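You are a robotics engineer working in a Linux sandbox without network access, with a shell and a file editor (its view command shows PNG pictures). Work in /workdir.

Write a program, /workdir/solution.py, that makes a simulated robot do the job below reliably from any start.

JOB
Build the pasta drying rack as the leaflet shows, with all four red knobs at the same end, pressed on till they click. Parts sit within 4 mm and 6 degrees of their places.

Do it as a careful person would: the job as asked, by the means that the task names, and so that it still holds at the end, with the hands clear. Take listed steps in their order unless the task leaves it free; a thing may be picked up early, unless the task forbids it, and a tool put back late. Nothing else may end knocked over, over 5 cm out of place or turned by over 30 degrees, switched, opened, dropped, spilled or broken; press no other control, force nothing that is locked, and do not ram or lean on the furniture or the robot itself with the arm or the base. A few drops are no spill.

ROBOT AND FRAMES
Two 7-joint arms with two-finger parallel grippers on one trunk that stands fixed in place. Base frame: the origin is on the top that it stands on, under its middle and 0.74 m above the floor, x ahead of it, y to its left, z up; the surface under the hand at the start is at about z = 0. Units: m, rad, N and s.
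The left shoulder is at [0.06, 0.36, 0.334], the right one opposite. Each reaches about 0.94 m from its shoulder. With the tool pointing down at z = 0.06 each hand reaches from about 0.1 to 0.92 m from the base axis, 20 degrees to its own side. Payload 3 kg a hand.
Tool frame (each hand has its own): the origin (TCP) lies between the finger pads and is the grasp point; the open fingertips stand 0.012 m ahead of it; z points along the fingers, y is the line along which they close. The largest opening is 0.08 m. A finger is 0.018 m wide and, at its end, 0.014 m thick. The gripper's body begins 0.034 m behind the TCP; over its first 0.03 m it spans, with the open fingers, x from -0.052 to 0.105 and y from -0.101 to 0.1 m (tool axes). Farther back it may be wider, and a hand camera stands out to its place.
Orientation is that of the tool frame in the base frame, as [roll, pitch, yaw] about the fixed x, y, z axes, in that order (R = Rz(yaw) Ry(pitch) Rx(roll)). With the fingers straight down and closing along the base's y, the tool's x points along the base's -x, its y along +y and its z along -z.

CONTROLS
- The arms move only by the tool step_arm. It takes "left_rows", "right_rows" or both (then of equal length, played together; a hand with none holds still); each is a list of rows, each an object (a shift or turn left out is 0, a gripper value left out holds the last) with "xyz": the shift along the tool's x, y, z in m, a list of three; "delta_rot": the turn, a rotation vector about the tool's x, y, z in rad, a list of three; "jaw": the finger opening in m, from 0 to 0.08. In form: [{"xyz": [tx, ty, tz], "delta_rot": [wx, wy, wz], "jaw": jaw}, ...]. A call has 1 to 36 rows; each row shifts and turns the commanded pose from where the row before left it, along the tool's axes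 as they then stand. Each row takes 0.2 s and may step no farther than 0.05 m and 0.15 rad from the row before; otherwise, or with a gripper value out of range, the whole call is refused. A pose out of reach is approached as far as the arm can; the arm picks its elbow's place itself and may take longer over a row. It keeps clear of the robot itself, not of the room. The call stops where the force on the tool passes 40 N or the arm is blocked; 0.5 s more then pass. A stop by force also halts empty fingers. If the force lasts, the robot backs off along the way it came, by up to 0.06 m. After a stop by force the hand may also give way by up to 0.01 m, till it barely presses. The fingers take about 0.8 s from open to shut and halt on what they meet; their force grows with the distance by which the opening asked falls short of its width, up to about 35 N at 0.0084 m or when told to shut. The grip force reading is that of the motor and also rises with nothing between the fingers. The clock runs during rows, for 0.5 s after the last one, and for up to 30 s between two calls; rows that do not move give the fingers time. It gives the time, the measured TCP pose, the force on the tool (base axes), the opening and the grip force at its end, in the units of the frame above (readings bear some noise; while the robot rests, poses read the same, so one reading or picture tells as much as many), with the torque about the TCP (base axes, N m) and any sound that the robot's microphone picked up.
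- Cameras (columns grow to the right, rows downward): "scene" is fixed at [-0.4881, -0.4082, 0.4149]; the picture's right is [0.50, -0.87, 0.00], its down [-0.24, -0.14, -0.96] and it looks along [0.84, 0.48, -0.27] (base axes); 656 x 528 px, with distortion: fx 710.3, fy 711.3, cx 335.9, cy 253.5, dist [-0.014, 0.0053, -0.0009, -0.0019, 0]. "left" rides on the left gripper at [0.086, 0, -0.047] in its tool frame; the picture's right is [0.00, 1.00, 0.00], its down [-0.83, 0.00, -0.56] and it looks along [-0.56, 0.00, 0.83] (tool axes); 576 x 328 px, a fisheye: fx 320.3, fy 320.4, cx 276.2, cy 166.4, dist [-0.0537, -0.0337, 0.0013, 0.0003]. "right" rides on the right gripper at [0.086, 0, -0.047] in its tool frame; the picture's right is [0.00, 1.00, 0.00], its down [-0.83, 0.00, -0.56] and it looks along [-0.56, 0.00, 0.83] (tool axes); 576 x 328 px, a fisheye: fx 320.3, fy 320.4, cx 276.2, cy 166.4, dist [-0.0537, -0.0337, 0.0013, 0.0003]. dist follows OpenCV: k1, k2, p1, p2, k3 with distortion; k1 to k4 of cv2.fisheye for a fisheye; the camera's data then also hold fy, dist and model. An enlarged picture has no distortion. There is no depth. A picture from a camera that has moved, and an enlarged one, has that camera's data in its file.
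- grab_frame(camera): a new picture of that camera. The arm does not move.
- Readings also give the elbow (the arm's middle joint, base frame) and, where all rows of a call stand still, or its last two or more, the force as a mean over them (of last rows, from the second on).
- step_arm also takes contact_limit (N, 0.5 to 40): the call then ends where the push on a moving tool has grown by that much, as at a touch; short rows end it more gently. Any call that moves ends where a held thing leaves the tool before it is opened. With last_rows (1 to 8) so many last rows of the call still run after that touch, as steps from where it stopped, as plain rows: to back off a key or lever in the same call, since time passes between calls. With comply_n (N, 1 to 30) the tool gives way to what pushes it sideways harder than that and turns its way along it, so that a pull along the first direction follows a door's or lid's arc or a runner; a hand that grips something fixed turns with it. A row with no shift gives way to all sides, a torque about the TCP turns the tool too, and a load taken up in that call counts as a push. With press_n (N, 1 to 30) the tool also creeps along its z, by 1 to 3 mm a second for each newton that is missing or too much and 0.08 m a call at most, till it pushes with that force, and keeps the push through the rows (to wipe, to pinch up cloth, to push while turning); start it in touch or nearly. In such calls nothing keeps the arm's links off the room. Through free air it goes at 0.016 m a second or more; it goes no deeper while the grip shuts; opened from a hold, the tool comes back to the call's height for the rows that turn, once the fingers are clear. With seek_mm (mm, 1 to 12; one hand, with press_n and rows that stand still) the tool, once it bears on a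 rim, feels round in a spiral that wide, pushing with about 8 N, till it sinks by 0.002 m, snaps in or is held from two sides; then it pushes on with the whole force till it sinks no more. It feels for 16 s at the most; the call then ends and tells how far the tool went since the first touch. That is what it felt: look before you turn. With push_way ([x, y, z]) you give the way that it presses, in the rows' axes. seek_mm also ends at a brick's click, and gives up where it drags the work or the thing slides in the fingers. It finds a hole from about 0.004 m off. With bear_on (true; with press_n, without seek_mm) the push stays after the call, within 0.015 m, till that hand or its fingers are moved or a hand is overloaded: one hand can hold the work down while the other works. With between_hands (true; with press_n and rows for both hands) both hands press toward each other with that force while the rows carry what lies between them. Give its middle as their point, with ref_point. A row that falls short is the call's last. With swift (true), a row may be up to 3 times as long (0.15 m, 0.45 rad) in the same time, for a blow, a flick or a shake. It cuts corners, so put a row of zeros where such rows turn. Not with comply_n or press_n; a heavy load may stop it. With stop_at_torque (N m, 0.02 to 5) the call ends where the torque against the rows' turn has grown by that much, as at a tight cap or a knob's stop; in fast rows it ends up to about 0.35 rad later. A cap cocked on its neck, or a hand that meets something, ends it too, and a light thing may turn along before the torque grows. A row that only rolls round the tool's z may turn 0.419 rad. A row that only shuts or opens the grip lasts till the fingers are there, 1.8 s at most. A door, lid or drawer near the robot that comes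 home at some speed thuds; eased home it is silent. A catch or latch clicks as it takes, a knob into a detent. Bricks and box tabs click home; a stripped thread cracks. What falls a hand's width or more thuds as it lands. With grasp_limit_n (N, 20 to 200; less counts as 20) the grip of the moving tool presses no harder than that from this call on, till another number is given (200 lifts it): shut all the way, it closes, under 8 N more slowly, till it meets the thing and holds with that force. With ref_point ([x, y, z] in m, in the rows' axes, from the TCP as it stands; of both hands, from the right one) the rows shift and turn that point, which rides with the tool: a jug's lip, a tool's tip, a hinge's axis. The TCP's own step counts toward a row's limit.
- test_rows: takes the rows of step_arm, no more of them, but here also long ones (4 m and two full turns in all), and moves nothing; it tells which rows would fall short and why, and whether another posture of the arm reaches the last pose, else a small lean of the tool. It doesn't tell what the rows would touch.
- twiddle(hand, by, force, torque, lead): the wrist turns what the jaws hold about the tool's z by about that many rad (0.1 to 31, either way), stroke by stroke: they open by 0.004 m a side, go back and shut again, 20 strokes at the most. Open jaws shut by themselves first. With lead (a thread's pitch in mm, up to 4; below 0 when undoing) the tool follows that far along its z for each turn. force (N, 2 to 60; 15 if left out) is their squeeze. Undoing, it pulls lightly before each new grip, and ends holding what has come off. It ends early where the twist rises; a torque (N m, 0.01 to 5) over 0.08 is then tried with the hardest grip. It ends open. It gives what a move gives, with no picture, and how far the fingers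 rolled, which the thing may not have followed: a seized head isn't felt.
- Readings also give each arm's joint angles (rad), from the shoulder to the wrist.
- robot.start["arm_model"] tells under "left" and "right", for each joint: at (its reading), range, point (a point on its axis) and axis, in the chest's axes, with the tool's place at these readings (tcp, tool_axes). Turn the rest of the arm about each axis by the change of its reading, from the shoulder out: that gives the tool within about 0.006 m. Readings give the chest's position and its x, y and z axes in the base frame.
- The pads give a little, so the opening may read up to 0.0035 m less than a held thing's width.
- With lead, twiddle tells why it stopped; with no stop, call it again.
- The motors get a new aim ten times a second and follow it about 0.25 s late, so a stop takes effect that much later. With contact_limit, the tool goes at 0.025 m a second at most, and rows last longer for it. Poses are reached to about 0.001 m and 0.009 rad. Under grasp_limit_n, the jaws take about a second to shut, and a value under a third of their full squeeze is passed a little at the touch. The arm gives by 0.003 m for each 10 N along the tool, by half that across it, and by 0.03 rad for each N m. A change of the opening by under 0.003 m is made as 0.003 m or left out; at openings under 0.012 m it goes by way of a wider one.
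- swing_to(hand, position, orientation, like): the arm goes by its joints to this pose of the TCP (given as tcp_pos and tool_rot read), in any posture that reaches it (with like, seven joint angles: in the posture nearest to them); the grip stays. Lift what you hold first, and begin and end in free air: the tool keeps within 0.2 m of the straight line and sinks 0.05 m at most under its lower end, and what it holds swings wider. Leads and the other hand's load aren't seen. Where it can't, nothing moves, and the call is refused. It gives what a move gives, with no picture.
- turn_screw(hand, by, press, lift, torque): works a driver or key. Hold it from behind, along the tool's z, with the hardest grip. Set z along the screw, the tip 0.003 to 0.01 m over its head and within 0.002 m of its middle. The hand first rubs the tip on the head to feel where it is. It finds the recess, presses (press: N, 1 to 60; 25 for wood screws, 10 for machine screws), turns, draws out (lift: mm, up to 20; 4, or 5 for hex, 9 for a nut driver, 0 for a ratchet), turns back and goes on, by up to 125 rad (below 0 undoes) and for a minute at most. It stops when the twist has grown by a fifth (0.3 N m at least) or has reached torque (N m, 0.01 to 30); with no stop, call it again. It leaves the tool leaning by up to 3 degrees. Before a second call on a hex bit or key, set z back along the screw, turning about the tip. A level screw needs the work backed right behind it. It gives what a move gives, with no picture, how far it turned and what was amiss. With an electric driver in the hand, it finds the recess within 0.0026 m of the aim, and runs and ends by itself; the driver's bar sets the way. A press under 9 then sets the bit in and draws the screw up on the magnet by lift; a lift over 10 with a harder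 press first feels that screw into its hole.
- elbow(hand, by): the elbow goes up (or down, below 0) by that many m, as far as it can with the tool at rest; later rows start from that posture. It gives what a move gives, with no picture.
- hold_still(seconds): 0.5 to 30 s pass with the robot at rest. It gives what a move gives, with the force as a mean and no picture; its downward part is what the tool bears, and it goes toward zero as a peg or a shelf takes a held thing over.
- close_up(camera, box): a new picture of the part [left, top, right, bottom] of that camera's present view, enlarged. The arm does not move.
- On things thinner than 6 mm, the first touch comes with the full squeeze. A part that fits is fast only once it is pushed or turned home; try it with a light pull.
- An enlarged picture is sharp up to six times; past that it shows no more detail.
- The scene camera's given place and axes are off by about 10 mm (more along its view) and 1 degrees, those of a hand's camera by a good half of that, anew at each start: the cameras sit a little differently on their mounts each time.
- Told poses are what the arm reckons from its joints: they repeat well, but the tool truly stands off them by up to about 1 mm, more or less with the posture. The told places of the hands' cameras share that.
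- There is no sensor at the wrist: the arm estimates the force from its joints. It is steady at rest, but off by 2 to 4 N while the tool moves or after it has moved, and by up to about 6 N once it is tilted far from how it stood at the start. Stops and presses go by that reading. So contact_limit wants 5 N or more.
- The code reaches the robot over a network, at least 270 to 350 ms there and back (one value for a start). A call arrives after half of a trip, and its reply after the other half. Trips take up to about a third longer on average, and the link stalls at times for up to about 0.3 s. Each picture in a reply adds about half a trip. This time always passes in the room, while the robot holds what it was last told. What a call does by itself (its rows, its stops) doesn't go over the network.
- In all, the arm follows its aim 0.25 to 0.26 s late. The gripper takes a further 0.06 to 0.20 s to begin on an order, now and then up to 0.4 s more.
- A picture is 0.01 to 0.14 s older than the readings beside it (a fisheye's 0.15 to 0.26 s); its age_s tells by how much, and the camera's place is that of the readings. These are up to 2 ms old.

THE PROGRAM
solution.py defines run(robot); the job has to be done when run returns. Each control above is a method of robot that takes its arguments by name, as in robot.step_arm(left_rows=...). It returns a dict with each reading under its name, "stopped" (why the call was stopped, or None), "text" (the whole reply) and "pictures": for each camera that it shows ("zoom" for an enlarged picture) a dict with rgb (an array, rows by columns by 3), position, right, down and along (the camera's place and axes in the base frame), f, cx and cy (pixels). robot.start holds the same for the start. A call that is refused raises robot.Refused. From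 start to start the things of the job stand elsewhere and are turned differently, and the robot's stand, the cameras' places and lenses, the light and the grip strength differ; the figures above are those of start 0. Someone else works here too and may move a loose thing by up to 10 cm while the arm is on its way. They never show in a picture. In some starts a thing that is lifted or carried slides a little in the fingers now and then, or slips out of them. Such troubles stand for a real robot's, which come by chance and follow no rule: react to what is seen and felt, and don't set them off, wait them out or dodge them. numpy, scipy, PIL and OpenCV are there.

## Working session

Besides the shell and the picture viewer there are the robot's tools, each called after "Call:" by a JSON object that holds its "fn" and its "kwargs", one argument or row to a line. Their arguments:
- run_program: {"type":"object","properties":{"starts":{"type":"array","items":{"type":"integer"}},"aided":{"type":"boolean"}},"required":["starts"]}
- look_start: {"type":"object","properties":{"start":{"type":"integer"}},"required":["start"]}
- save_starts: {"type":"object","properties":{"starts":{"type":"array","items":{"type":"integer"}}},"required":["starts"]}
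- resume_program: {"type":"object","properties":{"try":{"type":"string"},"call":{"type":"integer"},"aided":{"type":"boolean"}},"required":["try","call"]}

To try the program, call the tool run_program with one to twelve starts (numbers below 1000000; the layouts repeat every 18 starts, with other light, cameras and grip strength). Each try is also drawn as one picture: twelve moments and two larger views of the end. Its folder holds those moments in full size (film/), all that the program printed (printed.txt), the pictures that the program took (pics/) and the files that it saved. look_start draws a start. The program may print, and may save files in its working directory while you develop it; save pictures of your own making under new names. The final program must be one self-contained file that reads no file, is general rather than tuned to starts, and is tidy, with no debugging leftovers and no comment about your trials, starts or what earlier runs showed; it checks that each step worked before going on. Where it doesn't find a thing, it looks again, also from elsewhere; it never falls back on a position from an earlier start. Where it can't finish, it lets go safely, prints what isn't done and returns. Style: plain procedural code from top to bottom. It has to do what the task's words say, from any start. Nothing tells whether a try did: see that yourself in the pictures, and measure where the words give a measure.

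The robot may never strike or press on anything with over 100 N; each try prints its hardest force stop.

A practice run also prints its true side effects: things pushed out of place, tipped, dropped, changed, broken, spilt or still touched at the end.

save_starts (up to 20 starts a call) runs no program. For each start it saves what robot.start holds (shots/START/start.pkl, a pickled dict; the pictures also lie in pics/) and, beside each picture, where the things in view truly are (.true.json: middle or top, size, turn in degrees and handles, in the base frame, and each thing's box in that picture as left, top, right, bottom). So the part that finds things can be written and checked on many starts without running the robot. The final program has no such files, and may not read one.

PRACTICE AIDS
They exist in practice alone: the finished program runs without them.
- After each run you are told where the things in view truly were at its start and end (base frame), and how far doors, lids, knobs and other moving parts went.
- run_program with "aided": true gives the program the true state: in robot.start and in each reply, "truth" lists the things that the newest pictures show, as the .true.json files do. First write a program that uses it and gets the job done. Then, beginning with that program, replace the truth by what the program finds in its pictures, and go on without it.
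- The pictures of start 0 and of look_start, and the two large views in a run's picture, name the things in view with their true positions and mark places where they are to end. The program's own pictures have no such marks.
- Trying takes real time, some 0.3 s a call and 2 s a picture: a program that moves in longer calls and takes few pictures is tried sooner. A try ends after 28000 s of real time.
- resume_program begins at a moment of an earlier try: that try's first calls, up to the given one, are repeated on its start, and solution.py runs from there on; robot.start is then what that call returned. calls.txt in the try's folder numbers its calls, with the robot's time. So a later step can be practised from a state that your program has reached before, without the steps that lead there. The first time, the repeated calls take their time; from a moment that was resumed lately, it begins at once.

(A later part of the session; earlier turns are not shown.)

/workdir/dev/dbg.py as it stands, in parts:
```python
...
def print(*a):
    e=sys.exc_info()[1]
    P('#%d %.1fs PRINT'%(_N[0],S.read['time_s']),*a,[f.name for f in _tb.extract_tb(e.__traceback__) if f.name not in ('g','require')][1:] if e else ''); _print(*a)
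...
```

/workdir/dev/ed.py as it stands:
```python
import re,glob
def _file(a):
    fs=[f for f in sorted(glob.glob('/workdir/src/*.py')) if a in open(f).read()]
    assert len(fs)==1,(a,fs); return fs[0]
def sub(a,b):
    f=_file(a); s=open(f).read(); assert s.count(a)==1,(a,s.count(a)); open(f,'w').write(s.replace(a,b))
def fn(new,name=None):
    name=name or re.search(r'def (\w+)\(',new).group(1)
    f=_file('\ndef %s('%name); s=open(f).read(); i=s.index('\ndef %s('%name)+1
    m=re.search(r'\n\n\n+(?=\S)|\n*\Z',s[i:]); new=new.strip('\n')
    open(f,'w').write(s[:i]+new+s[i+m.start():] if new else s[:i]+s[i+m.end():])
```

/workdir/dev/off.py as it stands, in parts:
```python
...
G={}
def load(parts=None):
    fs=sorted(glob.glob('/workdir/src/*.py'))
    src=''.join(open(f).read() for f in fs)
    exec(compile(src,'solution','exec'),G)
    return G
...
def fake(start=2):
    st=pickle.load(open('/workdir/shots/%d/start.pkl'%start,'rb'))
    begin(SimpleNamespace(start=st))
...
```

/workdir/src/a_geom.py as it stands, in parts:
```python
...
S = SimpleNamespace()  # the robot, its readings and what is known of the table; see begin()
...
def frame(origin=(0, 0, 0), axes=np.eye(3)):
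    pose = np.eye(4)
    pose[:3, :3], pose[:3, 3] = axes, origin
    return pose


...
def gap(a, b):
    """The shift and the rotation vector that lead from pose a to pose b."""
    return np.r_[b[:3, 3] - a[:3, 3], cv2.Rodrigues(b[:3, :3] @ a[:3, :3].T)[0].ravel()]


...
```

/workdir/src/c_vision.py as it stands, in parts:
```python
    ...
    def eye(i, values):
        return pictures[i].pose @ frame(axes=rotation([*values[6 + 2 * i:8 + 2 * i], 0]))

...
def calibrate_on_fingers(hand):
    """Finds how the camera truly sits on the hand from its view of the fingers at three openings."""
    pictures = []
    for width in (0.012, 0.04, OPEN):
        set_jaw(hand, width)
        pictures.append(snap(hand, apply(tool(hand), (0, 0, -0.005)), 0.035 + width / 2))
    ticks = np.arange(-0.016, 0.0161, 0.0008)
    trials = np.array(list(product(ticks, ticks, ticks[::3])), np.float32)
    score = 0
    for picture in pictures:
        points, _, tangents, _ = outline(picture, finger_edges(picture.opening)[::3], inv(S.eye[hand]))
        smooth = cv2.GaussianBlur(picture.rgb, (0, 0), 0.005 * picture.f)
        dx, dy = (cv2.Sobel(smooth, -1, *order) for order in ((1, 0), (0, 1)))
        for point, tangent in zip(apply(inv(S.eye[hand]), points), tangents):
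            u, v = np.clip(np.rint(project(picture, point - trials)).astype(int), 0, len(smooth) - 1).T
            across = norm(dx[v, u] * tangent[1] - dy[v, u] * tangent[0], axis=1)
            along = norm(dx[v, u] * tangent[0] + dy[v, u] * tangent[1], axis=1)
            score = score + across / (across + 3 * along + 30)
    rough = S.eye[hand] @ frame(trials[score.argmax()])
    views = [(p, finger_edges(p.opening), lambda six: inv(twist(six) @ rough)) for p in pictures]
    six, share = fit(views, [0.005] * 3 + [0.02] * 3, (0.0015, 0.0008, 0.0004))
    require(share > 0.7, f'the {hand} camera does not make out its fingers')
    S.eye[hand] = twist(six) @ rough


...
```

Call:
{"fn": "run_program", "kwargs": {
  "starts": [94,96,97,98,100,102,105,107,110,111,120,121],
  "aided": true
}}

```text
start 94: the program ran to its end; ended at 1379 s after 661 calls; force stops 0; side effects: none; picture: runs/033_start94/film.png
truly, at the start (base frame, m): pasta rack base middle [0.256, 0.103, 0.019], turned 174.0 degrees; flour tray middle [0.424, -0.093, 0.018], turned -141.0 degrees; rack upright middle [0.342, -0.242, 0.094], turned -86.0 degrees; rack upright middle [0.347, -0.307, 0.094], turned -86.0 degrees; drying rod middle [0.229, 0.418, 0.027], turned -178.0 degrees; drying rod middle [0.28, 0.419, 0.027], turned -178.0 degrees; drying rod middle [0.33, 0.42, 0.027], turned -178.0 degrees; drying rod middle [0.38, 0.422, 0.027], turned 1.0 degrees; rod knob middle [0.246, -0.104, 0.021], turned 4.0 degrees; rod knob middle [0.251, -0.163, 0.021], turned 4.0 degrees; rod knob middle [0.306, -0.099, 0.021], turned 4.0 degrees; rod knob middle [0.311, -0.159, 0.021], turned 4.0 degrees; pasta rack leaflet middle [0.543, 0.317, 0.133], turned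 -90.0 degrees; rod board middle [0.304, 0.42, 0.014], turned -89.0 degrees; upright board middle [0.339, -0.197, 0.015], turned -86.0 degrees
truly, at the end (base frame, m): pasta rack base middle [0.35, 0.12, 0.019], turned 90.0 degrees; flour tray middle [0.35, 0.12, 0.04], turned -91.0 degrees; rack upright middle [0.351, 0.21, 0.094], turned 90.0 degrees; rack upright middle [0.35, 0.03, 0.094], turned 90.0 degrees; drying rod middle [0.417, 0.122, 0.159], turned -180.0 degrees; drying rod middle [0.373, 0.123, 0.159], turned -180.0 degrees; drying rod middle [0.328, 0.123, 0.159], turned -180.0 degrees; drying rod middle [0.284, 0.122, 0.159], turned 180.0 degrees; rod knob middle [0.373, 0.014, 0.159], turned 0.0 degrees; rod knob middle [0.417, 0.013, 0.159], turned 0.0 degrees; rod knob middle [0.284, 0.013, 0.159], turned 0.0 degrees; rod knob middle [0.328, 0.014, 0.159], turned 0.0 degrees; gingham napkin middle [0.326, -0.518, 0.021], its own corners [[0.291, -0.467, 0.0], [0.237, -0.538, 0.0], [0.437, -0.616, 0.0], [0.397, -0.449, 0.0]], 32% lying open; pasta rack leaflet middle [0.543, 0.317, 0.133], turned -90.0 degrees; rod board middle [0.304, 0.42, 0.014], turned -88.0 degrees
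The rack is built.

start 96: the program ran to its end; ended at 1549 s after 729 calls; force stops 0; side effects: none; picture: runs/033_start96/film.png
truly, at the start (base frame, m): pasta rack base middle [0.243, 0.104, 0.019], turned 42.0 degrees; flour tray middle [0.418, -0.16, 0.018], turned -132.0 degrees; rack upright middle [0.354, -0.252, 0.094], turned -78.0 degrees; rack upright middle [0.367, -0.316, 0.094], turned -78.0 degrees; drying rod middle [0.227, 0.412, 0.027], turned -168.0 degrees; drying rod middle [0.276, 0.423, 0.027], turned -168.0 degrees; drying rod middle [0.326, 0.433, 0.027], turned -168.0 degrees; drying rod middle [0.374, 0.444, 0.027], turned 12.0 degrees; rod knob middle [0.241, -0.127, 0.021], turned 12.0 degrees; rod knob middle [0.253, -0.186, 0.021], turned 12.0 degrees; rod knob middle [0.3, -0.115, 0.021], turned 12.0 degrees; rod knob middle [0.312, -0.174, 0.021], turned 12.0 degrees; pasta rack leaflet middle [0.579, 0.34, 0.133], turned -86.0 degrees; upright board middle [0.345, -0.208, 0.015], turned -78.0 degrees; rod board middle [0.301, 0.428, 0.014], turned -78.0 degrees
truly, at the end (base frame, m): pasta rack base middle [0.37, 0.116, 0.019], turned 90.0 degrees; flour tray middle [0.371, 0.117, 0.04], turned -89.0 degrees; rack upright middle [0.37, 0.206, 0.094], turned 90.0 degrees; rack upright middle [0.371, 0.025, 0.094], turned 90.0 degrees; drying rod middle [0.437, 0.118, 0.159], turned -180.0 degrees; drying rod middle [0.392, 0.118, 0.159], turned -179.0 degrees; drying rod middle [0.349, 0.118, 0.159], turned -180.0 degrees; drying rod middle [0.304, 0.117, 0.159], turned -179.0 degrees; rod knob middle [0.393, 0.009, 0.159], turned 1.0 degrees; rod knob middle [0.437, 0.008, 0.159], turned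 0.0 degrees; rod knob middle [0.305, 0.008, 0.159], turned 1.0 degrees; rod knob middle [0.35, 0.008, 0.159], turned 0.0 degrees; gingham napkin middle [0.326, -0.518, 0.021], its own corners [[0.291, -0.467, 0.0], [0.237, -0.538, 0.0], [0.437, -0.616, 0.0], [0.397, -0.449, 0.0]], 32% lying open; pasta rack leaflet middle [0.579, 0.34, 0.133], turned -86.0 degrees; rod board middle [0.301, 0.428, 0.014], turned -78.0 degrees
Setback: the fingers met something beside the rod.
The rack is built.

start 97: the program ran to its end; ended at 1531 s after 743 calls; force stops 0; side effects: none; picture: runs/033_start97/film.png
truly, at the start (base frame, m): pasta rack base middle [0.258, 0.034, 0.019], turned 0.0 degrees; flour tray middle [0.434, -0.143, 0.018], turned 45.0 degrees; rack upright middle [0.321, -0.25, 0.094], turned -93.0 degrees; rack upright middle [0.318, -0.315, 0.094], turned -93.0 degrees; drying rod middle [0.242, 0.335, 0.027], turned -178.0 degrees; drying rod middle [0.292, 0.337, 0.027], turned -178.0 degrees; drying rod middle [0.343, 0.339, 0.027], turned -178.0 degrees; drying rod middle [0.392, 0.34, 0.027], turned 2.0 degrees; rod knob middle [0.243, -0.101, 0.021], turned -3.0 degrees; rod knob middle [0.24, -0.16, 0.021], turned -3.0 degrees; rod knob middle [0.303, -0.104, 0.021], turned -3.0 degrees; rod knob middle [0.3, -0.163, 0.021], turned -3.0 degrees; pasta rack leaflet middle [0.567, 0.323, 0.133], turned -84.0 degrees; upright board middle [0.323, -0.205, 0.015], turned -93.0 degrees; rod board middle [0.317, 0.338, 0.014], turned -88.0 degrees; gingham napkin middle [0.326, -0.518, 0.021], its own corners [[0.291, -0.467, 0.0], [0.237, -0.538, 0.0], [0.437, -0.616, 0.0], [0.397, -0.449, 0.0]], 32% lying open
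truly, at the end (base frame, m): pasta rack base middle [0.409, 0.069, 0.019], turned -90.0 degrees; flour tray middle [0.41, 0.068, 0.04], turned 90.0 degrees; rack upright middle [0.409, 0.159, 0.094], turned -89.0 degrees; rack upright middle [0.41, -0.021, 0.094], turned -89.0 degrees; drying rod middle [0.476, 0.071, 0.159], turned 0.0 degrees; drying rod middle [0.431, 0.071, 0.159], turned -180.0 degrees; drying rod middle [0.387, 0.07, 0.159], turned -180.0 degrees; drying rod middle [0.344, 0.07, 0.159], turned -180.0 degrees; rod knob middle [0.387, -0.039, 0.159], turned 0.0 degrees; rod knob middle [0.476, -0.038, 0.159], turned 0.0 degrees; rod knob middle [0.344, -0.039, 0.159], turned 0.0 degrees; rod knob middle [0.431, -0.038, 0.159], turned 0.0 degrees; gingham napkin middle [0.326, -0.518, 0.021], its own corners [[0.291, -0.467, 0.0], [0.237, -0.538, 0.0], [0.437, -0.616, 0.0], [0.397, -0.449, 0.0]], 32% lying open; pasta rack leaflet middle [0.567, 0.323, 0.133], turned -84.0 degrees; rod board middle [0.317, 0.338, 0.014], turned -88.0 degrees
Setback: the base has been moved.
Setback: the base has been moved.
Setback: the base did not follow the hand.
Setback: the knob does not go over the rod.
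The rack is built.

start 98: the program ran to its end; ended at 1414 s after 673 calls; force stops 0; side effects: none; picture: runs/033_start98/film.png
truly, at the start (base frame, m): pasta rack base middle [0.291, 0.128, 0.019], turned 93.0 degrees; flour tray middle [0.43, -0.101, 0.018], turned -125.0 degrees; rack upright middle [0.328, -0.21, 0.094], turned -90.0 degrees; rack upright middle [0.328, -0.275, 0.094], turned -90.0 degrees; drying rod middle [0.24, 0.502, 0.027], turned 175.0 degrees; drying rod middle [0.29, 0.497, 0.027], turned 175.0 degrees; drying rod middle [0.341, 0.492, 0.027], turned 175.0 degrees; drying rod middle [0.39, 0.488, 0.027], turned -5.0 degrees; rod knob middle [0.243, -0.065, 0.021], turned 0.0 degrees; rod knob middle [0.243, -0.125, 0.021], turned 0.0 degrees; rod knob middle [0.303, -0.065, 0.021], turned 0.0 degrees; rod knob middle [0.303, -0.125, 0.021], turned 0.0 degrees; pasta rack leaflet middle [0.581, 0.362, 0.133], turned -82.0 degrees; upright board middle [0.328, -0.165, 0.015], turned -90.0 degrees; rod board middle [0.315, 0.495, 0.014], turned -95.0 degrees
truly, at the end (base frame, m): pasta rack base middle [0.371, 0.136, 0.019], turned 90.0 degrees; flour tray middle [0.37, 0.137, 0.04], turned -90.0 degrees; rack upright middle [0.371, 0.226, 0.094], turned 90.0 degrees; rack upright middle [0.371, 0.046, 0.094], turned 90.0 degrees; drying rod middle [0.437, 0.139, 0.159], turned -180.0 degrees; drying rod middle [0.393, 0.139, 0.159], turned -179.0 degrees; drying rod middle [0.349, 0.138, 0.159], turned -180.0 degrees; drying rod middle [0.305, 0.138, 0.159], turned -180.0 degrees; rod knob middle [0.349, 0.029, 0.159], turned 0.0 degrees; rod knob middle [0.437, 0.029, 0.159], turned 0.0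 degrees; rod knob middle [0.305, 0.029, 0.159], turned 0.0 degrees; rod knob middle [0.394, 0.029, 0.159], turned 1.0 degrees; gingham napkin middle [0.326, -0.468, 0.021], its own corners [[0.291, -0.417, 0.0], [0.237, -0.488, 0.0], [0.437, -0.566, 0.0], [0.397, -0.399, 0.0]], 32% lying open; pasta rack leaflet middle [0.581, 0.362, 0.133], turned -82.0 degrees; rod board middle [0.316, 0.495, 0.014], turned -95.0 degrees
The rack is built.

start 100: the program ran to its end; ended at 1538 s after 727 calls; force stops 0; side effects: none; picture: runs/033_start100/film.png
truly, at the start (base frame, m): pasta rack base middle [0.136, 0.159, 0.019], turned 180.0 degrees; flour tray middle [0.354, -0.048, 0.018], turned -121.0 degrees; rack upright middle [0.271, -0.214, 0.094], turned -89.0 degrees; rack upright middle [0.272, -0.279, 0.094], turned -89.0 degrees; drying rod middle [0.194, 0.472, 0.027], turned -175.0 degrees; drying rod middle [0.244, 0.477, 0.027], turned -175.0 degrees; drying rod middle [0.295, 0.481, 0.027], turned -175.0 degrees; drying rod middle [0.344, 0.485, 0.027], turned 5.0 degrees; rod knob middle [0.183, -0.071, 0.021], turned 1.0 degrees; rod knob middle [0.184, -0.131, 0.021], turned 1.0 degrees; rod knob middle [0.243, -0.07, 0.021], turned 1.0 degrees; rod knob middle [0.244, -0.13, 0.021], turned 1.0 degrees; pasta rack leaflet middle [0.553, 0.433, 0.133], turned -90.0 degrees; rod board middle [0.269, 0.479, 0.014], turned -85.0 degrees
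truly, at the end (base frame, m): pasta rack base middle [0.359, 0.175, 0.019], turned -90.0 degrees; flour tray middle [0.359, 0.176, 0.04], turned -90.0 degrees; rack upright middle [0.359, 0.266, 0.094], turned 90.0 degrees; rack upright middle [0.359, 0.085, 0.094], turned 90.0 degrees; drying rod middle [0.425, 0.177, 0.159], turned -180.0 degrees; drying rod middle [0.381, 0.177, 0.159], turned 180.0 degrees; drying rod middle [0.337, 0.177, 0.159], turned 180.0 degrees; drying rod middle [0.293, 0.177, 0.159], turned -180.0 degrees; rod knob middle [0.337, 0.068, 0.159], turned 0.0 degrees; rod knob middle [0.425, 0.068, 0.159], turned 0.0 degrees; rod knob middle [0.293, 0.068, 0.159], turned 0.0 degrees; rod knob middle [0.381, 0.068, 0.159], turned 0.0 degrees; pasta rack leaflet middle [0.553, 0.433, 0.133], turned -90.0 degrees; gingham napkin middle [0.276, -0.468, 0.021], its own corners [[0.241, -0.417, 0.0], [0.187, -0.488, 0.0], [0.387, -0.566, 0.0], [0.347, -0.399, 0.0]], 32% lying open; rod board middle [0.269, 0.479, 0.014], turned -85.0 degrees
The rack is built.

start 102: the program ran to its end; ended at 1552 s after 739 calls; force stops 0; side effects: none; picture: runs/033_start102/film.png
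truly, at the start (base frame, m): pasta rack base middle [0.246, 0.094, 0.019], turned -175.0 degrees; flour tray middle [0.432, -0.103, 0.018], turned -49.0 degrees; rack upright middle [0.329, -0.258, 0.094], turned -86.0 degrees; rack upright middle [0.334, -0.323, 0.094], turned -86.0 degrees; drying rod middle [0.258, 0.348, 0.027], turned -171.0 degrees; drying rod middle [0.308, 0.355, 0.027], turned -171.0 degrees; drying rod middle [0.358, 0.363, 0.027], turned -171.0 degrees; drying rod middle [0.407, 0.371, 0.027], turned 9.0 degrees; rod knob middle [0.233, -0.12, 0.021], turned 4.0 degrees; rod knob middle [0.238, -0.18, 0.021], turned 4.0 degrees; rod knob middle [0.293, -0.115, 0.021], turned 4.0 degrees; rod knob middle [0.297, -0.175, 0.021], turned 4.0 degrees; pasta rack leaflet middle [0.607, 0.304, 0.133], turned -88.0 degrees; upright board middle [0.325, -0.213, 0.015], turned -86.0 degrees
truly, at the end (base frame, m): pasta rack base middle [0.379, 0.091, 0.019], turned 100.0 degrees; flour tray middle [0.379, 0.091, 0.04], turned 100.0 degrees; rack upright middle [0.363, 0.18, 0.094], turned 100.0 degrees; rack upright middle [0.395, 0.002, 0.094], turned 100.0 degrees; drying rod middle [0.444, 0.104, 0.159], turned -170.0 degrees; drying rod middle [0.401, 0.097, 0.159], turned -170.0 degrees; drying rod middle [0.357, 0.089, 0.159], turned -170.0 degrees; drying rod middle [0.314, 0.081, 0.159], turned -169.0 degrees; rod knob middle [0.421, -0.011, 0.159], turned 10.0 degrees; rod knob middle [0.463, -0.003, 0.159], turned 10.0 degrees; rod knob middle [0.334, -0.027, 0.159], turned 11.0 degrees; rod knob middle [0.377, -0.019, 0.159], turned 10.0 degrees; gingham napkin middle [0.326, -0.518, 0.021], its own corners [[0.291, -0.467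, 0.0], [0.237, -0.538, 0.0], [0.437, -0.616, 0.0], [0.397, -0.449, 0.0]], 32% lying open; rod board middle [0.332, 0.359, 0.014], turned -81.0 degrees; pasta rack leaflet middle [0.607, 0.304, 0.133], turned -88.0 degrees
Setback: the base did not follow the hand.
The rack is built.

start 105: the program ran to its end; ended at 1627 s after 771 calls; force stops 0; side effects: none; picture: runs/033_start105/film.png
truly, at the start (base frame, m): pasta rack base middle [0.339, -0.02, 0.019], turned 0.0 degrees; flour tray middle [0.432, -0.208, 0.018], turned -73.0 degrees; rack upright middle [0.326, -0.301, 0.094], turned -100.0 degrees; rack upright middle [0.315, -0.365, 0.094], turned -100.0 degrees; drying rod middle [0.258, 0.364, 0.027], turned -164.0 degrees; drying rod middle [0.306, 0.378, 0.027], turned -164.0 degrees; drying rod middle [0.355, 0.392, 0.027], turned -164.0 degrees; drying rod middle [0.402, 0.405, 0.027], turned 16.0 degrees; rod knob middle [0.266, -0.144, 0.021], turned -10.0 degrees; rod knob middle [0.256, -0.203, 0.021], turned -10.0 degrees; rod knob middle [0.326, -0.154, 0.021], turned -10.0 degrees; rod knob middle [0.316, -0.213, 0.021], turned -10.0 degrees; pasta rack leaflet middle [0.597, 0.302, 0.133], turned -93.0 degrees; upright board middle [0.334, -0.256, 0.015], turned -100.0 degrees
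truly, at the end (base frame, m): pasta rack base middle [0.37, 0.06, 0.019], turned 90.0 degrees; flour tray middle [0.371, 0.061, 0.04], turned -89.0 degrees; rack upright middle [0.37, 0.15, 0.094], turned -90.0 degrees; rack upright middle [0.37, -0.03, 0.094], turned -90.0 degrees; drying rod middle [0.436, 0.062, 0.159], turned -180.0 degrees; drying rod middle [0.392, 0.062, 0.159], turned -180.0 degrees; drying rod middle [0.348, 0.062, 0.159], turned -180.0 degrees; drying rod middle [0.304, 0.062, 0.159], turned -180.0 degrees; rod knob middle [0.348, -0.048, 0.159], turned 0.0 degrees; rod knob middle [0.436, -0.047, 0.159], turned -180.0 degrees; rod knob middle [0.304, -0.047, 0.159], turned 0.0 degrees; rod knob middle [0.392, -0.047, 0.159], turned -180.0 degrees; gingham napkin middle [0.326, -0.568, 0.021], its own corners [[0.291, -0.517, 0.0], [0.237, -0.588, 0.0], [0.436, -0.666, 0.0], [0.397, -0.499, 0.0]], 32% lying open; rod board middle [0.332, 0.386, 0.014], turned -74.0 degrees; pasta rack leaflet middle [0.597, 0.302, 0.133], turned -93.0 degrees; upright board middle [0.334, -0.256, 0.015], turned -100.0 degrees
Setback: the rod missed its hole.
The rack is built.

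start 107: the program ran to its end; ended at 1541 s after 708 calls; force stops 0; side effects: none; picture: runs/033_start107/film.png
truly, at the start (base frame, m): pasta rack base middle [0.215, 0.112, 0.019], turned 164.0 degrees; flour tray middle [0.411, -0.115, 0.018], turned -107.0 degrees; rack upright middle [0.302, -0.258, 0.094], turned -94.0 degrees; rack upright middle [0.297, -0.323, 0.094], turned -94.0 degrees; drying rod middle [0.221, 0.39, 0.027], turned -179.0 degrees; drying rod middle [0.272, 0.391, 0.027], turned -179.0 degrees; drying rod middle [0.322, 0.392, 0.027], turned -179.0 degrees; drying rod middle [0.372, 0.393, 0.027], turned 1.0 degrees; rod knob middle [0.226, -0.108, 0.021], turned -4.0 degrees; rod knob middle [0.222, -0.168, 0.021], turned -4.0 degrees; rod knob middle [0.286, -0.112, 0.021], turned -4.0 degrees; rod knob middle [0.282, -0.171, 0.021], turned -4.0 degrees; pasta rack leaflet middle [0.544, 0.343, 0.133], turned -95.0 degrees; rod board middle [0.297, 0.391, 0.014], turned -89.0 degrees; upright board middle [0.304, -0.213, 0.015], turned -94.0 degrees
truly, at the end (base frame, m): pasta rack base middle [0.349, 0.096, 0.019], turned 90.0 degrees; flour tray middle [0.349, 0.096, 0.04], turned -90.0 degrees; rack upright middle [0.349, 0.185, 0.094], turned -90.0 degrees; rack upright middle [0.349, 0.006, 0.094], turned -90.0 degrees; drying rod middle [0.415, 0.097, 0.159], turned -180.0 degrees; drying rod middle [0.371, 0.098, 0.159], turned 180.0 degrees; drying rod middle [0.327, 0.097, 0.159], turned -180.0 degrees; drying rod middle [0.283, 0.096, 0.159], turned -180.0 degrees; rod knob middle [0.328, -0.012, 0.159], turned 0.0 degrees; rod knob middle [0.416, -0.012, 0.159], turned 0.0 degrees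; rod knob middle [0.284, -0.013, 0.159], turned 0.0 degrees; rod knob middle [0.371, -0.011, 0.159], turned 0.0 degrees; pasta rack leaflet middle [0.544, 0.343, 0.133], turned -95.0 degrees; gingham napkin middle [0.326, -0.518, 0.021], its own corners [[0.291, -0.467, 0.0], [0.237, -0.538, 0.0], [0.436, -0.616, 0.0], [0.397, -0.449, 0.0]], 32% lying open; rod board middle [0.296, 0.391, 0.014], turned -89.0 degrees
Setback: the base has been moved.
The rack is built.

start 110: the program ran to its end; ended at 653 s after 257 calls; force stops 0; side effects: none; picture: runs/033_start110/film.png
truly, at the start (base frame, m): pasta rack base middle [0.237, -0.005, 0.019], turned 51.0 degrees; flour tray middle [0.393, -0.261, 0.018], turned -95.0 degrees; rack upright middle [0.315, -0.362, 0.094], turned -95.0 degrees; rack upright middle [0.31, -0.427, 0.094], turned -95.0 degrees; drying rod middle [0.242, 0.364, 0.027], turned 168.0 degrees; drying rod middle [0.291, 0.354, 0.027], turned 168.0 degrees; drying rod middle [0.34, 0.343, 0.027], turned 168.0 degrees; drying rod middle [0.389, 0.332, 0.027], turned -12.0 degrees; rod knob middle [0.242, -0.211, 0.021], turned -5.0 degrees; rod knob middle [0.237, -0.271, 0.021], turned -5.0 degrees; rod knob middle [0.301, -0.216, 0.021], turned -5.0 degrees; rod knob middle [0.297, -0.276, 0.021], turned -5.0 degrees; pasta rack leaflet middle [0.582, 0.263, 0.133], turned -88.0 degrees; gingham napkin middle [0.326, -0.618, 0.021], its own corners [[0.291, -0.567, 0.0], [0.237, -0.638, 0.0], [0.436, -0.716, 0.0], [0.397, -0.549, 0.0]], 32% lying open; upright board middle [0.318, -0.318, 0.015], turned -95.0 degrees; rod board middle [0.315, 0.348, 0.014], turned -102.0 degrees
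truly, at the end (base frame, m): pasta rack base middle [0.37, 0.035, 0.019], turned 90.0 degrees; flour tray middle [0.393, -0.261, 0.018], turned -95.0 degrees; rack upright middle [0.315, -0.362, 0.094], turned -95.0 degrees; rack upright middle [0.464, 0.065, 0.027], turned 0.0 degrees; drying rod middle [0.242, 0.364, 0.027], turned 168.0 degrees; drying rod middle [0.291, 0.354, 0.027], turned 168.0 degrees; drying rod middle [0.34, 0.343, 0.027], turned 168.0 degrees; drying rod middle [0.389, 0.332, 0.027], turned -12.0 degrees; rod knob middle [0.242, -0.211, 0.021], turned -4.0 degrees; rod knob middle [0.237, -0.271, 0.021], turned -4.0 degrees; rod knob middle [0.301, -0.216, 0.021], turned -4.0 degrees; rod knob middle [0.297, -0.276, 0.021], turned -4.0 degrees; gingham napkin middle [0.326, -0.618, 0.021], its own corners [[0.291, -0.567, 0.0], [0.237, -0.638, 0.0], [0.436, -0.716, 0.0], [0.397, -0.549, 0.0]], 32% lying open; rod board middle [0.315, 0.348, 0.014], turned -102.0 degrees; upright board middle [0.318, -0.318, 0.015], turned -95.0 degrees; pasta rack leaflet middle [0.584, 0.264, 0.133], turned -88.0 degrees
Setback: the base did not follow the hand.
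Setback: the upright slipped out of the fingers.
Setback: the upright lies where it cannot be taken.
Setback: the upright lies where it cannot be taken.
Setback: the upright lies where it cannot be taken.
Setback: the upright lies where it cannot be taken.
Setback: the upright lies where it cannot be taken.
Setback: the upright lies where it cannot be taken.
Setback: the upright lies where it cannot be taken.
Setback: the upright lies where it cannot be taken.
Giving up, as 9 tries have failed. Not done: upright 1, upright 2, the tray, rod 1, rod 2, rod 3, rod 4, knob 1, knob 2, knob 3, knob 4, truing up.

start 111: the program ran to its end; ended at 1639 s after 794 calls; force stops 0; side effects: none; picture: runs/033_start111/film.png
truly, at the start (base frame, m): pasta rack base middle [0.229, -0.007, 0.019], turned -105.0 degrees; flour tray middle [0.403, -0.28, 0.018], turned 160.0 degrees; rack upright middle [0.304, -0.363, 0.094], turned -89.0 degrees; rack upright middle [0.305, -0.428, 0.094], turned -89.0 degrees; drying rod middle [0.257, 0.328, 0.027], turned -173.0 degrees; drying rod middle [0.307, 0.334, 0.027], turned -173.0 degrees; drying rod middle [0.357, 0.341, 0.027], turned -173.0 degrees; drying rod middle [0.406, 0.347, 0.027], turned 7.0 degrees; rod knob middle [0.216, -0.22, 0.021], turned 1.0 degrees; rod knob middle [0.217, -0.28, 0.021], turned 1.0 degrees; rod knob middle [0.276, -0.218, 0.021], turned 1.0 degrees; rod knob middle [0.277, -0.278, 0.021], turned 1.0 degrees; pasta rack leaflet middle [0.606, 0.233, 0.133], turned -89.0 degrees; gingham napkin middle [0.326, -0.618, 0.021], its own corners [[0.291, -0.567, 0.0], [0.237, -0.638, 0.0], [0.436, -0.716, 0.0], [0.397, -0.549, 0.0]], 32% lying open; upright board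 middle [0.303, -0.318, 0.015], turned -89.0 degrees
truly, at the end (base frame, m): pasta rack base middle [0.37, 0.034, 0.019], turned -90.0 degrees; flour tray middle [0.37, 0.034, 0.04], turned 90.0 degrees; rack upright middle [0.369, -0.056, 0.094], turned 90.0 degrees; rack upright middle [0.37, 0.125, 0.094], turned 90.0 degrees; drying rod middle [0.436, 0.036, 0.159], turned 180.0 degrees; drying rod middle [0.391, 0.036, 0.159], turned 180.0 degrees; drying rod middle [0.348, 0.036, 0.159], turned 180.0 degrees; drying rod middle [0.304, 0.037, 0.159], turned 180.0 degrees; rod knob middle [0.391, -0.073, 0.159], turned 0.0 degrees; rod knob middle [0.436, -0.073, 0.159], turned 180.0 degrees; rod knob middle [0.304, -0.072, 0.159], turned 0.0 degrees; rod knob middle [0.348, -0.073, 0.159], turned 0.0 degrees; gingham napkin middle [0.326, -0.618, 0.021], its own corners [[0.291, -0.567, 0.0], [0.237, -0.638, 0.0], [0.436, -0.716, 0.0], [0.397, -0.549, 0.0]], 32% lying open; rod board middle [0.331, 0.337, 0.014], turned -83.0 degrees; upright board middle [0.303, -0.318, 0.015], turned -89.0 degrees; pasta rack leaflet middle [0.606, 0.233, 0.133], turned -89.0 degrees
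The rack is built.

start 120: the program ran to its end; ended at 1178 s after 550 calls; force stops 0; side effects: none; picture: runs/033_start120/film.png
truly, at the start (base frame, m): pasta rack base middle [0.246, 0.094, 0.019], turned -175.0 degrees; flour tray middle [0.432, -0.103, 0.018], turned -49.0 degrees; rack upright middle [0.329, -0.258, 0.094], turned -86.0 degrees; rack upright middle [0.334, -0.323, 0.094], turned -86.0 degrees; drying rod middle [0.258, 0.348, 0.027], turned -171.0 degrees; drying rod middle [0.308, 0.355, 0.027], turned -171.0 degrees; drying rod middle [0.358, 0.363, 0.027], turned -171.0 degrees; drying rod middle [0.407, 0.371, 0.027], turned 9.0 degrees; rod knob middle [0.233, -0.12, 0.021], turned 4.0 degrees; rod knob middle [0.238, -0.18, 0.021], turned 4.0 degrees; rod knob middle [0.293, -0.115, 0.021], turned 4.0 degrees; rod knob middle [0.297, -0.175, 0.021], turned 4.0 degrees; pasta rack leaflet middle [0.607, 0.304, 0.133], turned -88.0 degrees; upright board middle [0.325, -0.213, 0.015], turned -86.0 degrees; rod board middle [0.332, 0.359, 0.014], turned -81.0 degrees; gingham napkin middle [0.326, -0.518, 0.021], its own corners [[0.291, -0.467, 0.0], [0.237, -0.538, 0.0], [0.437, -0.616, 0.0], [0.397, -0.449, 0.0]], 32% lying open
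truly, at the end (base frame, m): pasta rack base middle [0.246, 0.094, 0.019], turned -175.0 degrees; flour tray middle [0.432, -0.103, 0.018], turned -49.0 degrees; rack upright middle [0.329, -0.258, 0.094], turned -86.0 degrees; rack upright middle [0.334, -0.323, 0.094], turned -86.0 degrees; drying rod middle [0.258, 0.348, 0.027], turned -171.0 degrees; drying rod middle [0.308, 0.355, 0.027], turned -171.0 degrees; drying rod middle [0.358, 0.363, 0.027], turned -171.0 degrees; drying rod middle [0.407, 0.371, 0.027], turned 9.0 degrees; rod knob middle [0.233, -0.12, 0.021], turned 4.0 degrees; rod knob middle [0.238, -0.18, 0.021], turned 4.0 degrees; rod knob middle [0.293, -0.115, 0.021], turned 4.0 degrees; rod knob middle [0.297, -0.175, 0.021], turned 4.0 degrees; gingham napkin middle [0.326, -0.518, 0.021], its own corners [[0.291, -0.467, 0.0], [0.237, -0.538, 0.0], [0.437, -0.616, 0.0], [0.397, -0.449, 0.0]], 32% lying open; rod board middle [0.332, 0.359, 0.014], turned -81.0 degrees; pasta rack leaflet middle [0.607, 0.304, 0.133], turned -88.0 degrees
Setback: the right camera does not make out its fingers.
Setback: the right camera does not make out its fingers.
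Setback: the right camera does not make out its fingers.
Setback: the right camera does not make out its fingers.
Setback: the right camera does not make out its fingers.
Setback: the base has been moved.
Setback: the base has been moved.
Setback: the base has been moved.
Setback: the base has been moved.
Setback: the base has been moved.
Setback: the base has been moved.
Setback: the base has been moved.
Setback: the base has been moved.
Setback: the base has been moved.
Giving up, as 9 tries have failed. Not done: setting the base, upright 1, upright 2, the tray, rod 1, rod 2, rod 3, rod 4, knob 1, knob 2, knob 3, knob 4, truing up.

start 121: the program ran to its end; ended at 2035 s after 864 calls; force stops 0; side effects: none; picture: runs/033_start121/film.png
truly, at the start (base frame, m): pasta rack base middle [0.241, -0.017, 0.019], turned 144.0 degrees; flour tray middle [0.408, -0.242, 0.018], turned -24.0 degrees; rack upright middle [0.33, -0.349, 0.094], turned -85.0 degrees; rack upright middle [0.335, -0.414, 0.094], turned -85.0 degrees; drying rod middle [0.253, 0.299, 0.027], turned 178.0 degrees; drying rod middle [0.304, 0.297, 0.027], turned 178.0 degrees; drying rod middle [0.354, 0.295, 0.027], turned 178.0 degrees; drying rod middle [0.404, 0.293, 0.027], turned -2.0 degrees; rod knob middle [0.233, -0.212, 0.021], turned 5.0 degrees; rod knob middle [0.238, -0.272, 0.021], turned 5.0 degrees; rod knob middle [0.292, -0.207, 0.021], turned 5.0 degrees; rod knob middle [0.298, -0.266, 0.021], turned 5.0 degrees; pasta rack leaflet middle [0.574, 0.194, 0.133], turned -89.0 degrees; upright board middle [0.326, -0.304, 0.015], turned -85.0 degrees; gingham napkin middle [0.326, -0.618, 0.021], its own corners [[0.291, -0.567, 0.0],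 [0.237, -0.638, 0.0], [0.437, -0.716, 0.0], [0.397, -0.549, 0.0]], 32% lying open
truly, at the end (base frame, m): pasta rack base middle [0.37, 0.002, 0.019], turned 90.0 degrees; flour tray middle [0.369, 0.002, 0.04], turned -90.0 degrees; rack upright middle [0.37, -0.088, 0.094], turned 89.0 degrees; rack upright middle [0.37, 0.089, 0.094], turned 90.0 degrees; drying rod middle [0.436, 0.003, 0.159], turned 179.0 degrees; drying rod middle [0.391, 0.008, 0.159], turned 180.0 degrees; drying rod middle [0.347, 0.003, 0.159], turned 180.0 degrees; drying rod middle [0.304, 0.003, 0.159], turned 180.0 degrees; rod knob middle [0.233, -0.212, 0.021], turned 5.0 degrees; rod knob middle [0.238, -0.272, 0.021], turned 5.0 degrees; rod knob middle [0.304, -0.106, 0.159], turned 0.0 degrees; rod knob middle [0.348, -0.106, 0.159], turned 0.0 degrees; gingham napkin middle [0.326, -0.618, 0.021], its own corners [[0.291, -0.567, 0.0], [0.237, -0.638, 0.0], [0.437, -0.716, 0.0], [0.397, -0.549, 0.0]], 32% lying open; upright board middle [0.326, -0.304, 0.015], turned -85.0 degrees; rod board middle [0.329, 0.296, 0.014], turned -92.0 degrees; pasta rack leaflet middle [0.574, 0.194, 0.133], turned -89.0 degrees
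Setback: the knob has been moved.
Setback: the knob has been moved.
Setback: the knob has been moved.
Setback: the knob has been moved.
Setback: the knob has been moved.
Setback: the knob has been moved.
Setback: the knob has been moved.
Setback: the knob has been moved.
Setback: the knob has been moved.
Giving up, as 9 tries have failed. Not done: knob 3, knob 4, truing up.
```

```bash
cd /workdir; sed -n 1,40p runs/033_start120/trace.txt | cut -c1-220; cat dev/show.py; ls -la runs/033_start{110,120,121}/log.pkl
```

```text
CHECKPOINT 0
#22 25.3s PRINT Setback: the right camera does not make out its fingers. ['look_around', 'calibrate_on_fingers']
#46 53.7s PRINT Setback: the right camera does not make out its fingers. ['look_around', 'calibrate_on_fingers']
#70 83.1s PRINT Setback: the right camera does not make out its fingers. ['look_around', 'calibrate_on_fingers']
#94 111.1s PRINT Setback: the right camera does not make out its fingers. ['look_around', 'calibrate_on_fingers']
#118 138.9s PRINT Setback: the right camera does not make out its fingers. ['look_around', 'calibrate_on_fingers']
#142 167.9s > survey [leaflet,base,upright,tray,rod,knob]
  #152 184.8s survey  -> None
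CHECKPOINT 152
#152 184.8s > set_base []
#152 184.8s > examine [right,baseT[246.1, 94.0, 31.5][0.1, -0.1, 4.9]]
     best base [64, 65] T[255.8, 93.5, 32.5][-0.2, -1.2, 5.4] d [ -0.5   0.1   0.3  -4.2 -16.1   1.3] q 0.56
     locate base [64, 65] T[255.8, 93.6, 32.5][-0.3, -1.5, 5.4] d [ 0.   0.1  0.  -0.9 -4.8  0.2] q 0.57
#156 223.9s > survey [base]
  #167 245.1s survey  -> None
#167 245.1s > examine [right,baseT[246.7, 94.2, 32.3][0.1, -0.1, 5.0]]
     best base [70, 71] T[256.1, 94.2, 32.7][-0.1, -1.5, 5.2] d [ -0.7   0.1   0.2  -1.6 -21.1   1.2] q 0.58
     locate base [70, 71] T[255.9, 95.8, 32.5][0.3, -2.0, 5.2] d [-0.1  1.6 -0.1  6.  -8.9  0.6] q 0.62
#171 262.2s > survey [base]
  #182 283.0s survey  -> None
#183 295.3s > examine [left,baseT[246.4, 94.0, 32.1][0.1, -0.0, 5.0]]
     best base [76, 77] T[246.5, 94.6, 32.2][0.1, -0.0, 5.0] d [-0.1  0.1 -0.2  2.1 -1.4 -0.3] q 1.00
     locate base [76, 77] T[246.5, 94.6, 32.3][0.1, 0.0, 5.0] d [ 0.  -0.   0.1 -0.5  0.3  0.1] q 0.99
  #187 302.6s examine  -> baseT[246.5, 94.6, 32.3][0.1, 0.0, 5.0]
     locate base [79] T[248.1, 93.1, 32.5][0.1, 0.0, 5.6] d [ 1.5 -1.6  0.2 -0.2  0.1 10.9] q 0.54
#194 316.9s PRINT Setback: the base has been moved. ['set_base', 'close_on']
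#196 319.6s > set_base []
#196 319.6s > examine [right,baseT[246.5, 94.6, 32.3][0.1, 0.0, 5.0]]
     best base [80, 81] T[255.8, 93.8, 32.0][-0.2, -1.7, 5.2] d [ -0.8   0.1   0.3  -3.9 -24.    1.7] q 0.56
     locate base [80, 81] T[255.5, 95.4, 31.9][0.1, -2.3, 5.3] d [ -0.1   1.6  -0.1   5.5 -10.9   0.2] q 0.65
#200 328.4s > survey [base]
  #211 351.4s survey  -> None
#211 351.4s > examine [right,baseT[246.2, 94.2, 31.9][0.1, -0.1, 4.9]]
     best base [86, 87] T[255.9, 93.8, 32.3][-0.2, -1.4, 5.2] d [ -0.6   0.1   0.4  -2.9 -18.5   1.2] q 0.56
     locate base [86, 87] T[255.6, 95.4, 32.0][0.1, -2.1, 5.3] d [ -0.1   1.6  -0.3   5.  -13.3   0.2] q 0.65
#215 369.7s > survey [base]
  #226 390.6s survey  -> None
#227 401.9s > examine [left,baseT[246.5, 94.2, 32.5][0.1, -0.1, 5.0]]
     best base [92, 93] T[246.5, 94.5, 32.1][0.1, -0.1, 5.0] d [-0.2  0.1 -0.3  1.1 -2.4 -0.4] q 1.00
     locate base [92, 93] T[246.5, 94.5, 32.4][0.0, -0.0, 5.0] d [ 0.   0.   0.2 -0.3  0.9  0.1] q 1.00
# usage: show.py run cols size pic [pic...]   (c suffix crops to the fitted things, r = raw)
import sys; sys.path.insert(0,'/workdir/dev')
from off import *
cols,size=int(sys.argv[1]),int(sys.argv[2]); ims=[]; lab=[]
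for a in sys.argv[3:]:
    if '_' in a: run=a; L=pics(run); continue
    p=L[int(a.rstrip('cr'))]
    last={}
    for f in p.fits: last[f[0]]=f
    F=[(SH[f[0]],f[1]) for f in last.values() if f[0] in SH]
    S.things=[]
    for n,pose,fit_ in p.things:
        if not any(sh.name==n and norm((p.pose@s-pose)[:3,3])<.02 for sh,s in F): note(SH[n],pose)
    ims.append(draw(p,[] if 'r' in a else F,size,1.3 if 'c' in a and F else None))
    lab.append('%s/%d %s %s'%(run.split('start')[1],p.n,p.by[-3],' '.join('%.2f'%f[2] for f in last.values())))
sheet(ims,cols,labels=lab)
-rw-r--r-- 1 agent agent  34267407 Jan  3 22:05 runs/033_start110/log.pkl
-rw-r--r-- 1 agent agent 101699816 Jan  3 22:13 runs/033_start120/log.pkl
-rw-r--r-- 1 agent agent  88029577 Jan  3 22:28 runs/033_start121/log.pkl
```

```bash
cd /workdir && mkdir -p data && cat > dev/keep.py <<'EOF'
# keeps the finger pictures of every log (with the camera mount that the try ended with) under data/
import sys,glob,pickle,os
for f in sorted(glob.glob('/workdir/runs/*/log.pkl')):
    run=f.split('/')[3]; out='/workdir/data/fing_%s.pkl'%run
    if os.path.exists(out): continue
    try: L=pickle.load(open(f,'rb'))
    except Exception: continue
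    if not isinstance(L,list) or not L or not isinstance(L[0],dict) or 'by' not in L[0]: continue
    P=[d for d in L if 'calibrate_on_fingers' in d['by']]
    if P:
        eyes={h:[d['eye'] for d in L if d['hand']==h][-1] for h in ('left','right')}
        pickle.dump((P,eyes),open(out,'wb')); print(run,len(P),end='; ')
EOF
python3 dev/keep.py; ls data | wc -l; python3 - <<'EOF'
import pickle
for s,a,b in ((121,112,140),(120,0,66)):
    L=pickle.load(open('/workdir/runs/033_start%d/log.pkl'%s,'rb')); print(len(L))
EOF
python3 dev/show.py 3 400 033_start120 2r 3r 4r 7r 8r 9r; ls tmp/*.pkl tmp/*.py | tr '\n' ' '
```

```text
008_start19 6; 008_start20 6; 008_start23 6; 008_start27 6; 008_start28 6; 008_start33 6; 009_start19 6; 009_start20 6; 009_start28 6; 010_start20 6; 010_start28 6; 011_start19 6; 011_start23 6; 011_start28 6; 018_start20 6; 018_start23 6; 018_start28 6; 019_start23 6; 019_start26 6; 023_start37 6; 024_start37 6; 024_start38 6; 029_start58 6; 029_start59 6; 029_start62 6; 033_start100 6; 033_start102 6; 033_start105 6; 033_start107 6; 033_start110 6; 033_start111 6; 033_start120 36; 033_start121 6; 033_start94 6; 033_start96 6; 033_start97 6; 033_start98 6; 37
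198
208
tmp/a.py tmp/after.py tmp/all.py tmp/b.py tmp/c1.py tmp/c2.py tmp/c3.py tmp/c4.py tmp/c43.py tmp/c5.py tmp/c6.py tmp/cal.pkl tmp/det.py tmp/det2.py tmp/e1.py tmp/e2.py tmp/e3.py tmp/e4.py tmp/e5.py tmp/ey.pkl tmp/f1.py tmp/f2.py tmp/f3.py tmp/f4.py tmp/f44.py tmp/f5.py tmp/f6.py tmp/fing.pkl tmp/g1.py tmp/g2.py tmp/h1.py tmp/h2.py tmp/h3.py tmp/ik1.py tmp/k39.py tmp/k39b.py tmp/lay.py tmp/layouts.pkl tmp/lie.py tmp/mont.py tmp/ov.py tmp/rows.pkl tmp/t1.py tmp/t2.py tmp/t3.py tmp/t4.py tmp/t5.py tmp/v.py tmp/v1.py 
```

View /workdir/tmp/m.png

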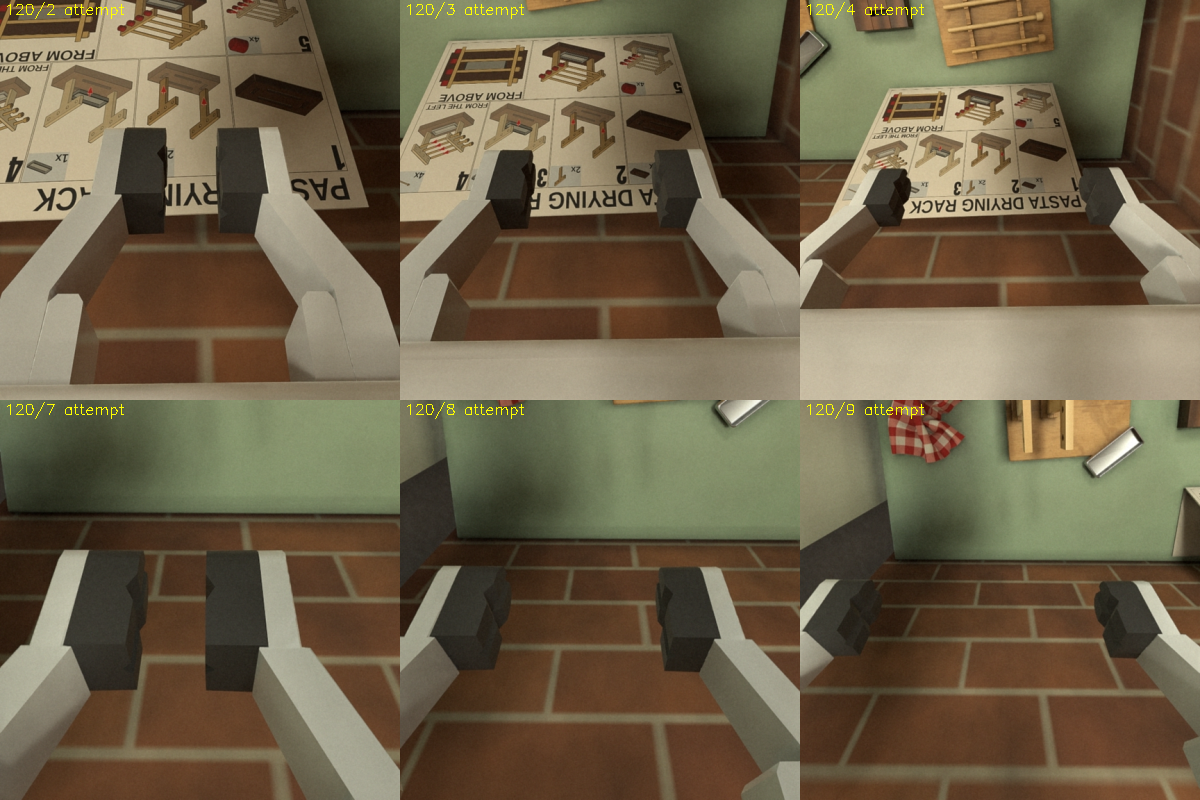

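```bash
cd /workdir && cat > tmp/e3.py <<'EOF'
import sys; sys.path.insert(0,'/workdir/dev')
from ed import *
sub('''    ticks = np.arange(-0.016, 0.0161, 0.0008)
    trials = np.array(list(product(ticks, ticks, ticks[::3])), np.float32)
''','''    ticks = np.arange(-0.02, 0.0201, 0.0008)
    trials = np.array(list(product(ticks, ticks, np.arange(-0.036, 0.0361, 0.0024))), np.float32)
''')
EOF
python3 tmp/e3.py; cat > dev/fing.py <<'EOF'
import sys; sys.path.insert(0,'/workdir/dev')
from off import *
import time
_fit=G['fit']; Q=[]
def fit(*a): r=_fit(*a); Q.append(r[1]); return r
G['fit']=fit; G['set_jaw']=lambda *a:0; G['require']=lambda *a:0
seen=set()
for f in sorted(glob.glob('/workdir/data/fing_*%s*'%(sys.argv[1] if sys.argv[1:] else ''))):
    st=f.split('start')[1][:-4]
    if st in seen: continue
    seen.add(st); P,eyes=pickle.load(open(f,'rb')); out=[]
    for i in range(0,min(len(P),12),3):
        L=[SimpleNamespace(**dict(d,rgb=cv2.imdecode(d['rgb'],1).astype(np.float32))) for d in P[i:i+3]]
        h=L[0].hand; fake(); S.eye[h]=told=[d['eye'] for d in P if d['hand']==h][0]
        it=iter(L); G['snap']=lambda *a:next(it); t=time.time()
        G['calibrate_on_fingers'](h)
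        out.append('%s q%.2f %s vs end %s'%(h[0],Q[-1],np.round(gap(frame(),inv(told)@S.eye[h])*1e3).astype(int).tolist(),np.round(norm(gap(eyes[h],S.eye[h]).reshape(2,3),axis=1)*1e3,1).tolist()))
    print(st,' | '.join(out).replace(', ',','))
print(time.time()-t)
EOF
python3 dev/fing.py
```

```text
19 l q0.91 [5,5,2,-1,10,13] vs end [0.0,0.1] | r q0.91 [-1,1,-1,-10,-2,7] vs end [0.0,0.1]
20 l q0.92 [4,3,2,-8,-5,4] vs end [0.0,0.1] | r q0.92 [-1,-3,4,-24,-5,5] vs end [0.0,0.1]
23 l q0.91 [4,4,0,3,-2,1] vs end [0.0,0.1] | r q0.92 [-4,-3,2,-8,3,-2] vs end [0.0,0.1]
27 l q0.91 [-3,0,10,-11,7,0] vs end [0.0,0.4] | r q0.92 [-5,-3,-1,-5,-3,3] vs end [0.0,0.1]
28 l q0.91 [0,-2,-4,-3,-1,-4] vs end [0.0,0.2] | r q0.92 [-2,1,-5,2,2,6] vs end [0.0,0.1]
33 l q0.87 [2,0,-11,-4,-3,2] vs end [0.0,0.2] | r q0.93 [-6,1,4,1,-5,-9] vs end [0.0,0.1]
26 l q0.91 [6,-6,-5,-9,7,-10] vs end [0.0,0.7] | r q0.92 [2,-1,-1,-1,2,7] vs end [0.1,1.3]
37 l q0.91 [1,-4,2,1,5,7] vs end [0.2,2.1] | r q0.92 [1,1,4,-7,1,4] vs end [0.0,0.7]
38 l q0.92 [7,-2,-6,0,-3,-3] vs end [0.3,2.6] | r q0.90 [-1,-4,-1,4,-8,-9] vs end [0.1,2.1]
58 l q0.90 [0,5,-5,17,-8,-3] vs end [0.4,3.9] | r q0.94 [0,-1,10,-7,-3,-10] vs end [0.5,5.7]
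59 l q0.89 [4,0,3,3,-9,-3] vs end [0.2,1.6] | r q0.92 [-5,7,1,-1,0,-1] vs end [0.4,4.6]
62 l q0.91 [4,-1,-6,2,5,7] vs end [0.3,3.3] | r q0.92 [-6,0,3,-11,-5,-7] vs end [0.0,0.1]
100 l q0.90 [1,-4,-9,2,-13,2] vs end [0.3,3.7] | r q0.92 [4,2,-8,7,-2,-6] vs end [0.3,2.4]
102 l q0.91 [-4,7,2,1,-7,-10] vs end [0.2,1.9] | r q0.91 [-1,3,-1,5,-7,-6] vs end [0.2,1.7]
105 l q0.96 [7,-4,16,-12,-2,-7] vs end [0.4,5.4] | r q0.92 [-2,-1,-9,7,0,7] vs end [0.1,2.2]
107 l q0.91 [1,4,-6,1,12,8] vs end [0.3,2.7] | r q0.93 [1,0,15,-8,11,14] vs end [0.5,6.4]
110 l q0.92 [5,-1,-19,4,-4,3] vs end [0.5,4.1] | r q0.95 [-8,-2,14,-3,-4,3] vs end [0.5,6.6]
111 l q0.92 [1,0,0,-7,-9,-8] vs end [0.0,0.3] | r q0.93 [1,-3,4,-15,1,-3] vs end [0.6,6.7]
120 l q0.94 [1,-3,-4,-1,11,4] vs end [0.1,1.1] | r q0.94 [5,0,18,-11,-8,-2] vs end [0.8,22.2] | l q0.91 [1,-3,-4,-1,10,5] vs end [0.0,0.3] | r q0.94 [5,0,18,-12,-8,-1] vs end [0.8,22.1]
121 l q0.89 [9,-3,-4,6,3,9] vs end [0.0,0.9] | r q0.93 [-5,5,-9,4,-1,6] vs end [0.5,4.7]
94 l q0.90 [2,0,-2,3,-4,-4] vs end [0.2,3.0] | r q0.91 [3,-4,-8,-4,-9,-1] vs end [0.4,3.8]
96 l q0.92 [1,1,4,-4,-6,3] vs end [0.1,1.2] | r q0.91 [-1,-2,-4,-8,-3,0] vs end [0.2,2.3]
97 l q0.91 [0,4,-9,4,3,-4] vs end [0.4,4.4] | r q0.94 [-1,-3,9,-13,-18,-5] vs end [0.7,7.5]
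98 l q0.91 [3,-1,-3,5,2,2] vs end [0.2,1.6] | r q0.91 [-3,2,6,-4,8,3] vs end [0.1,1.2]
1.4002454280853271
```

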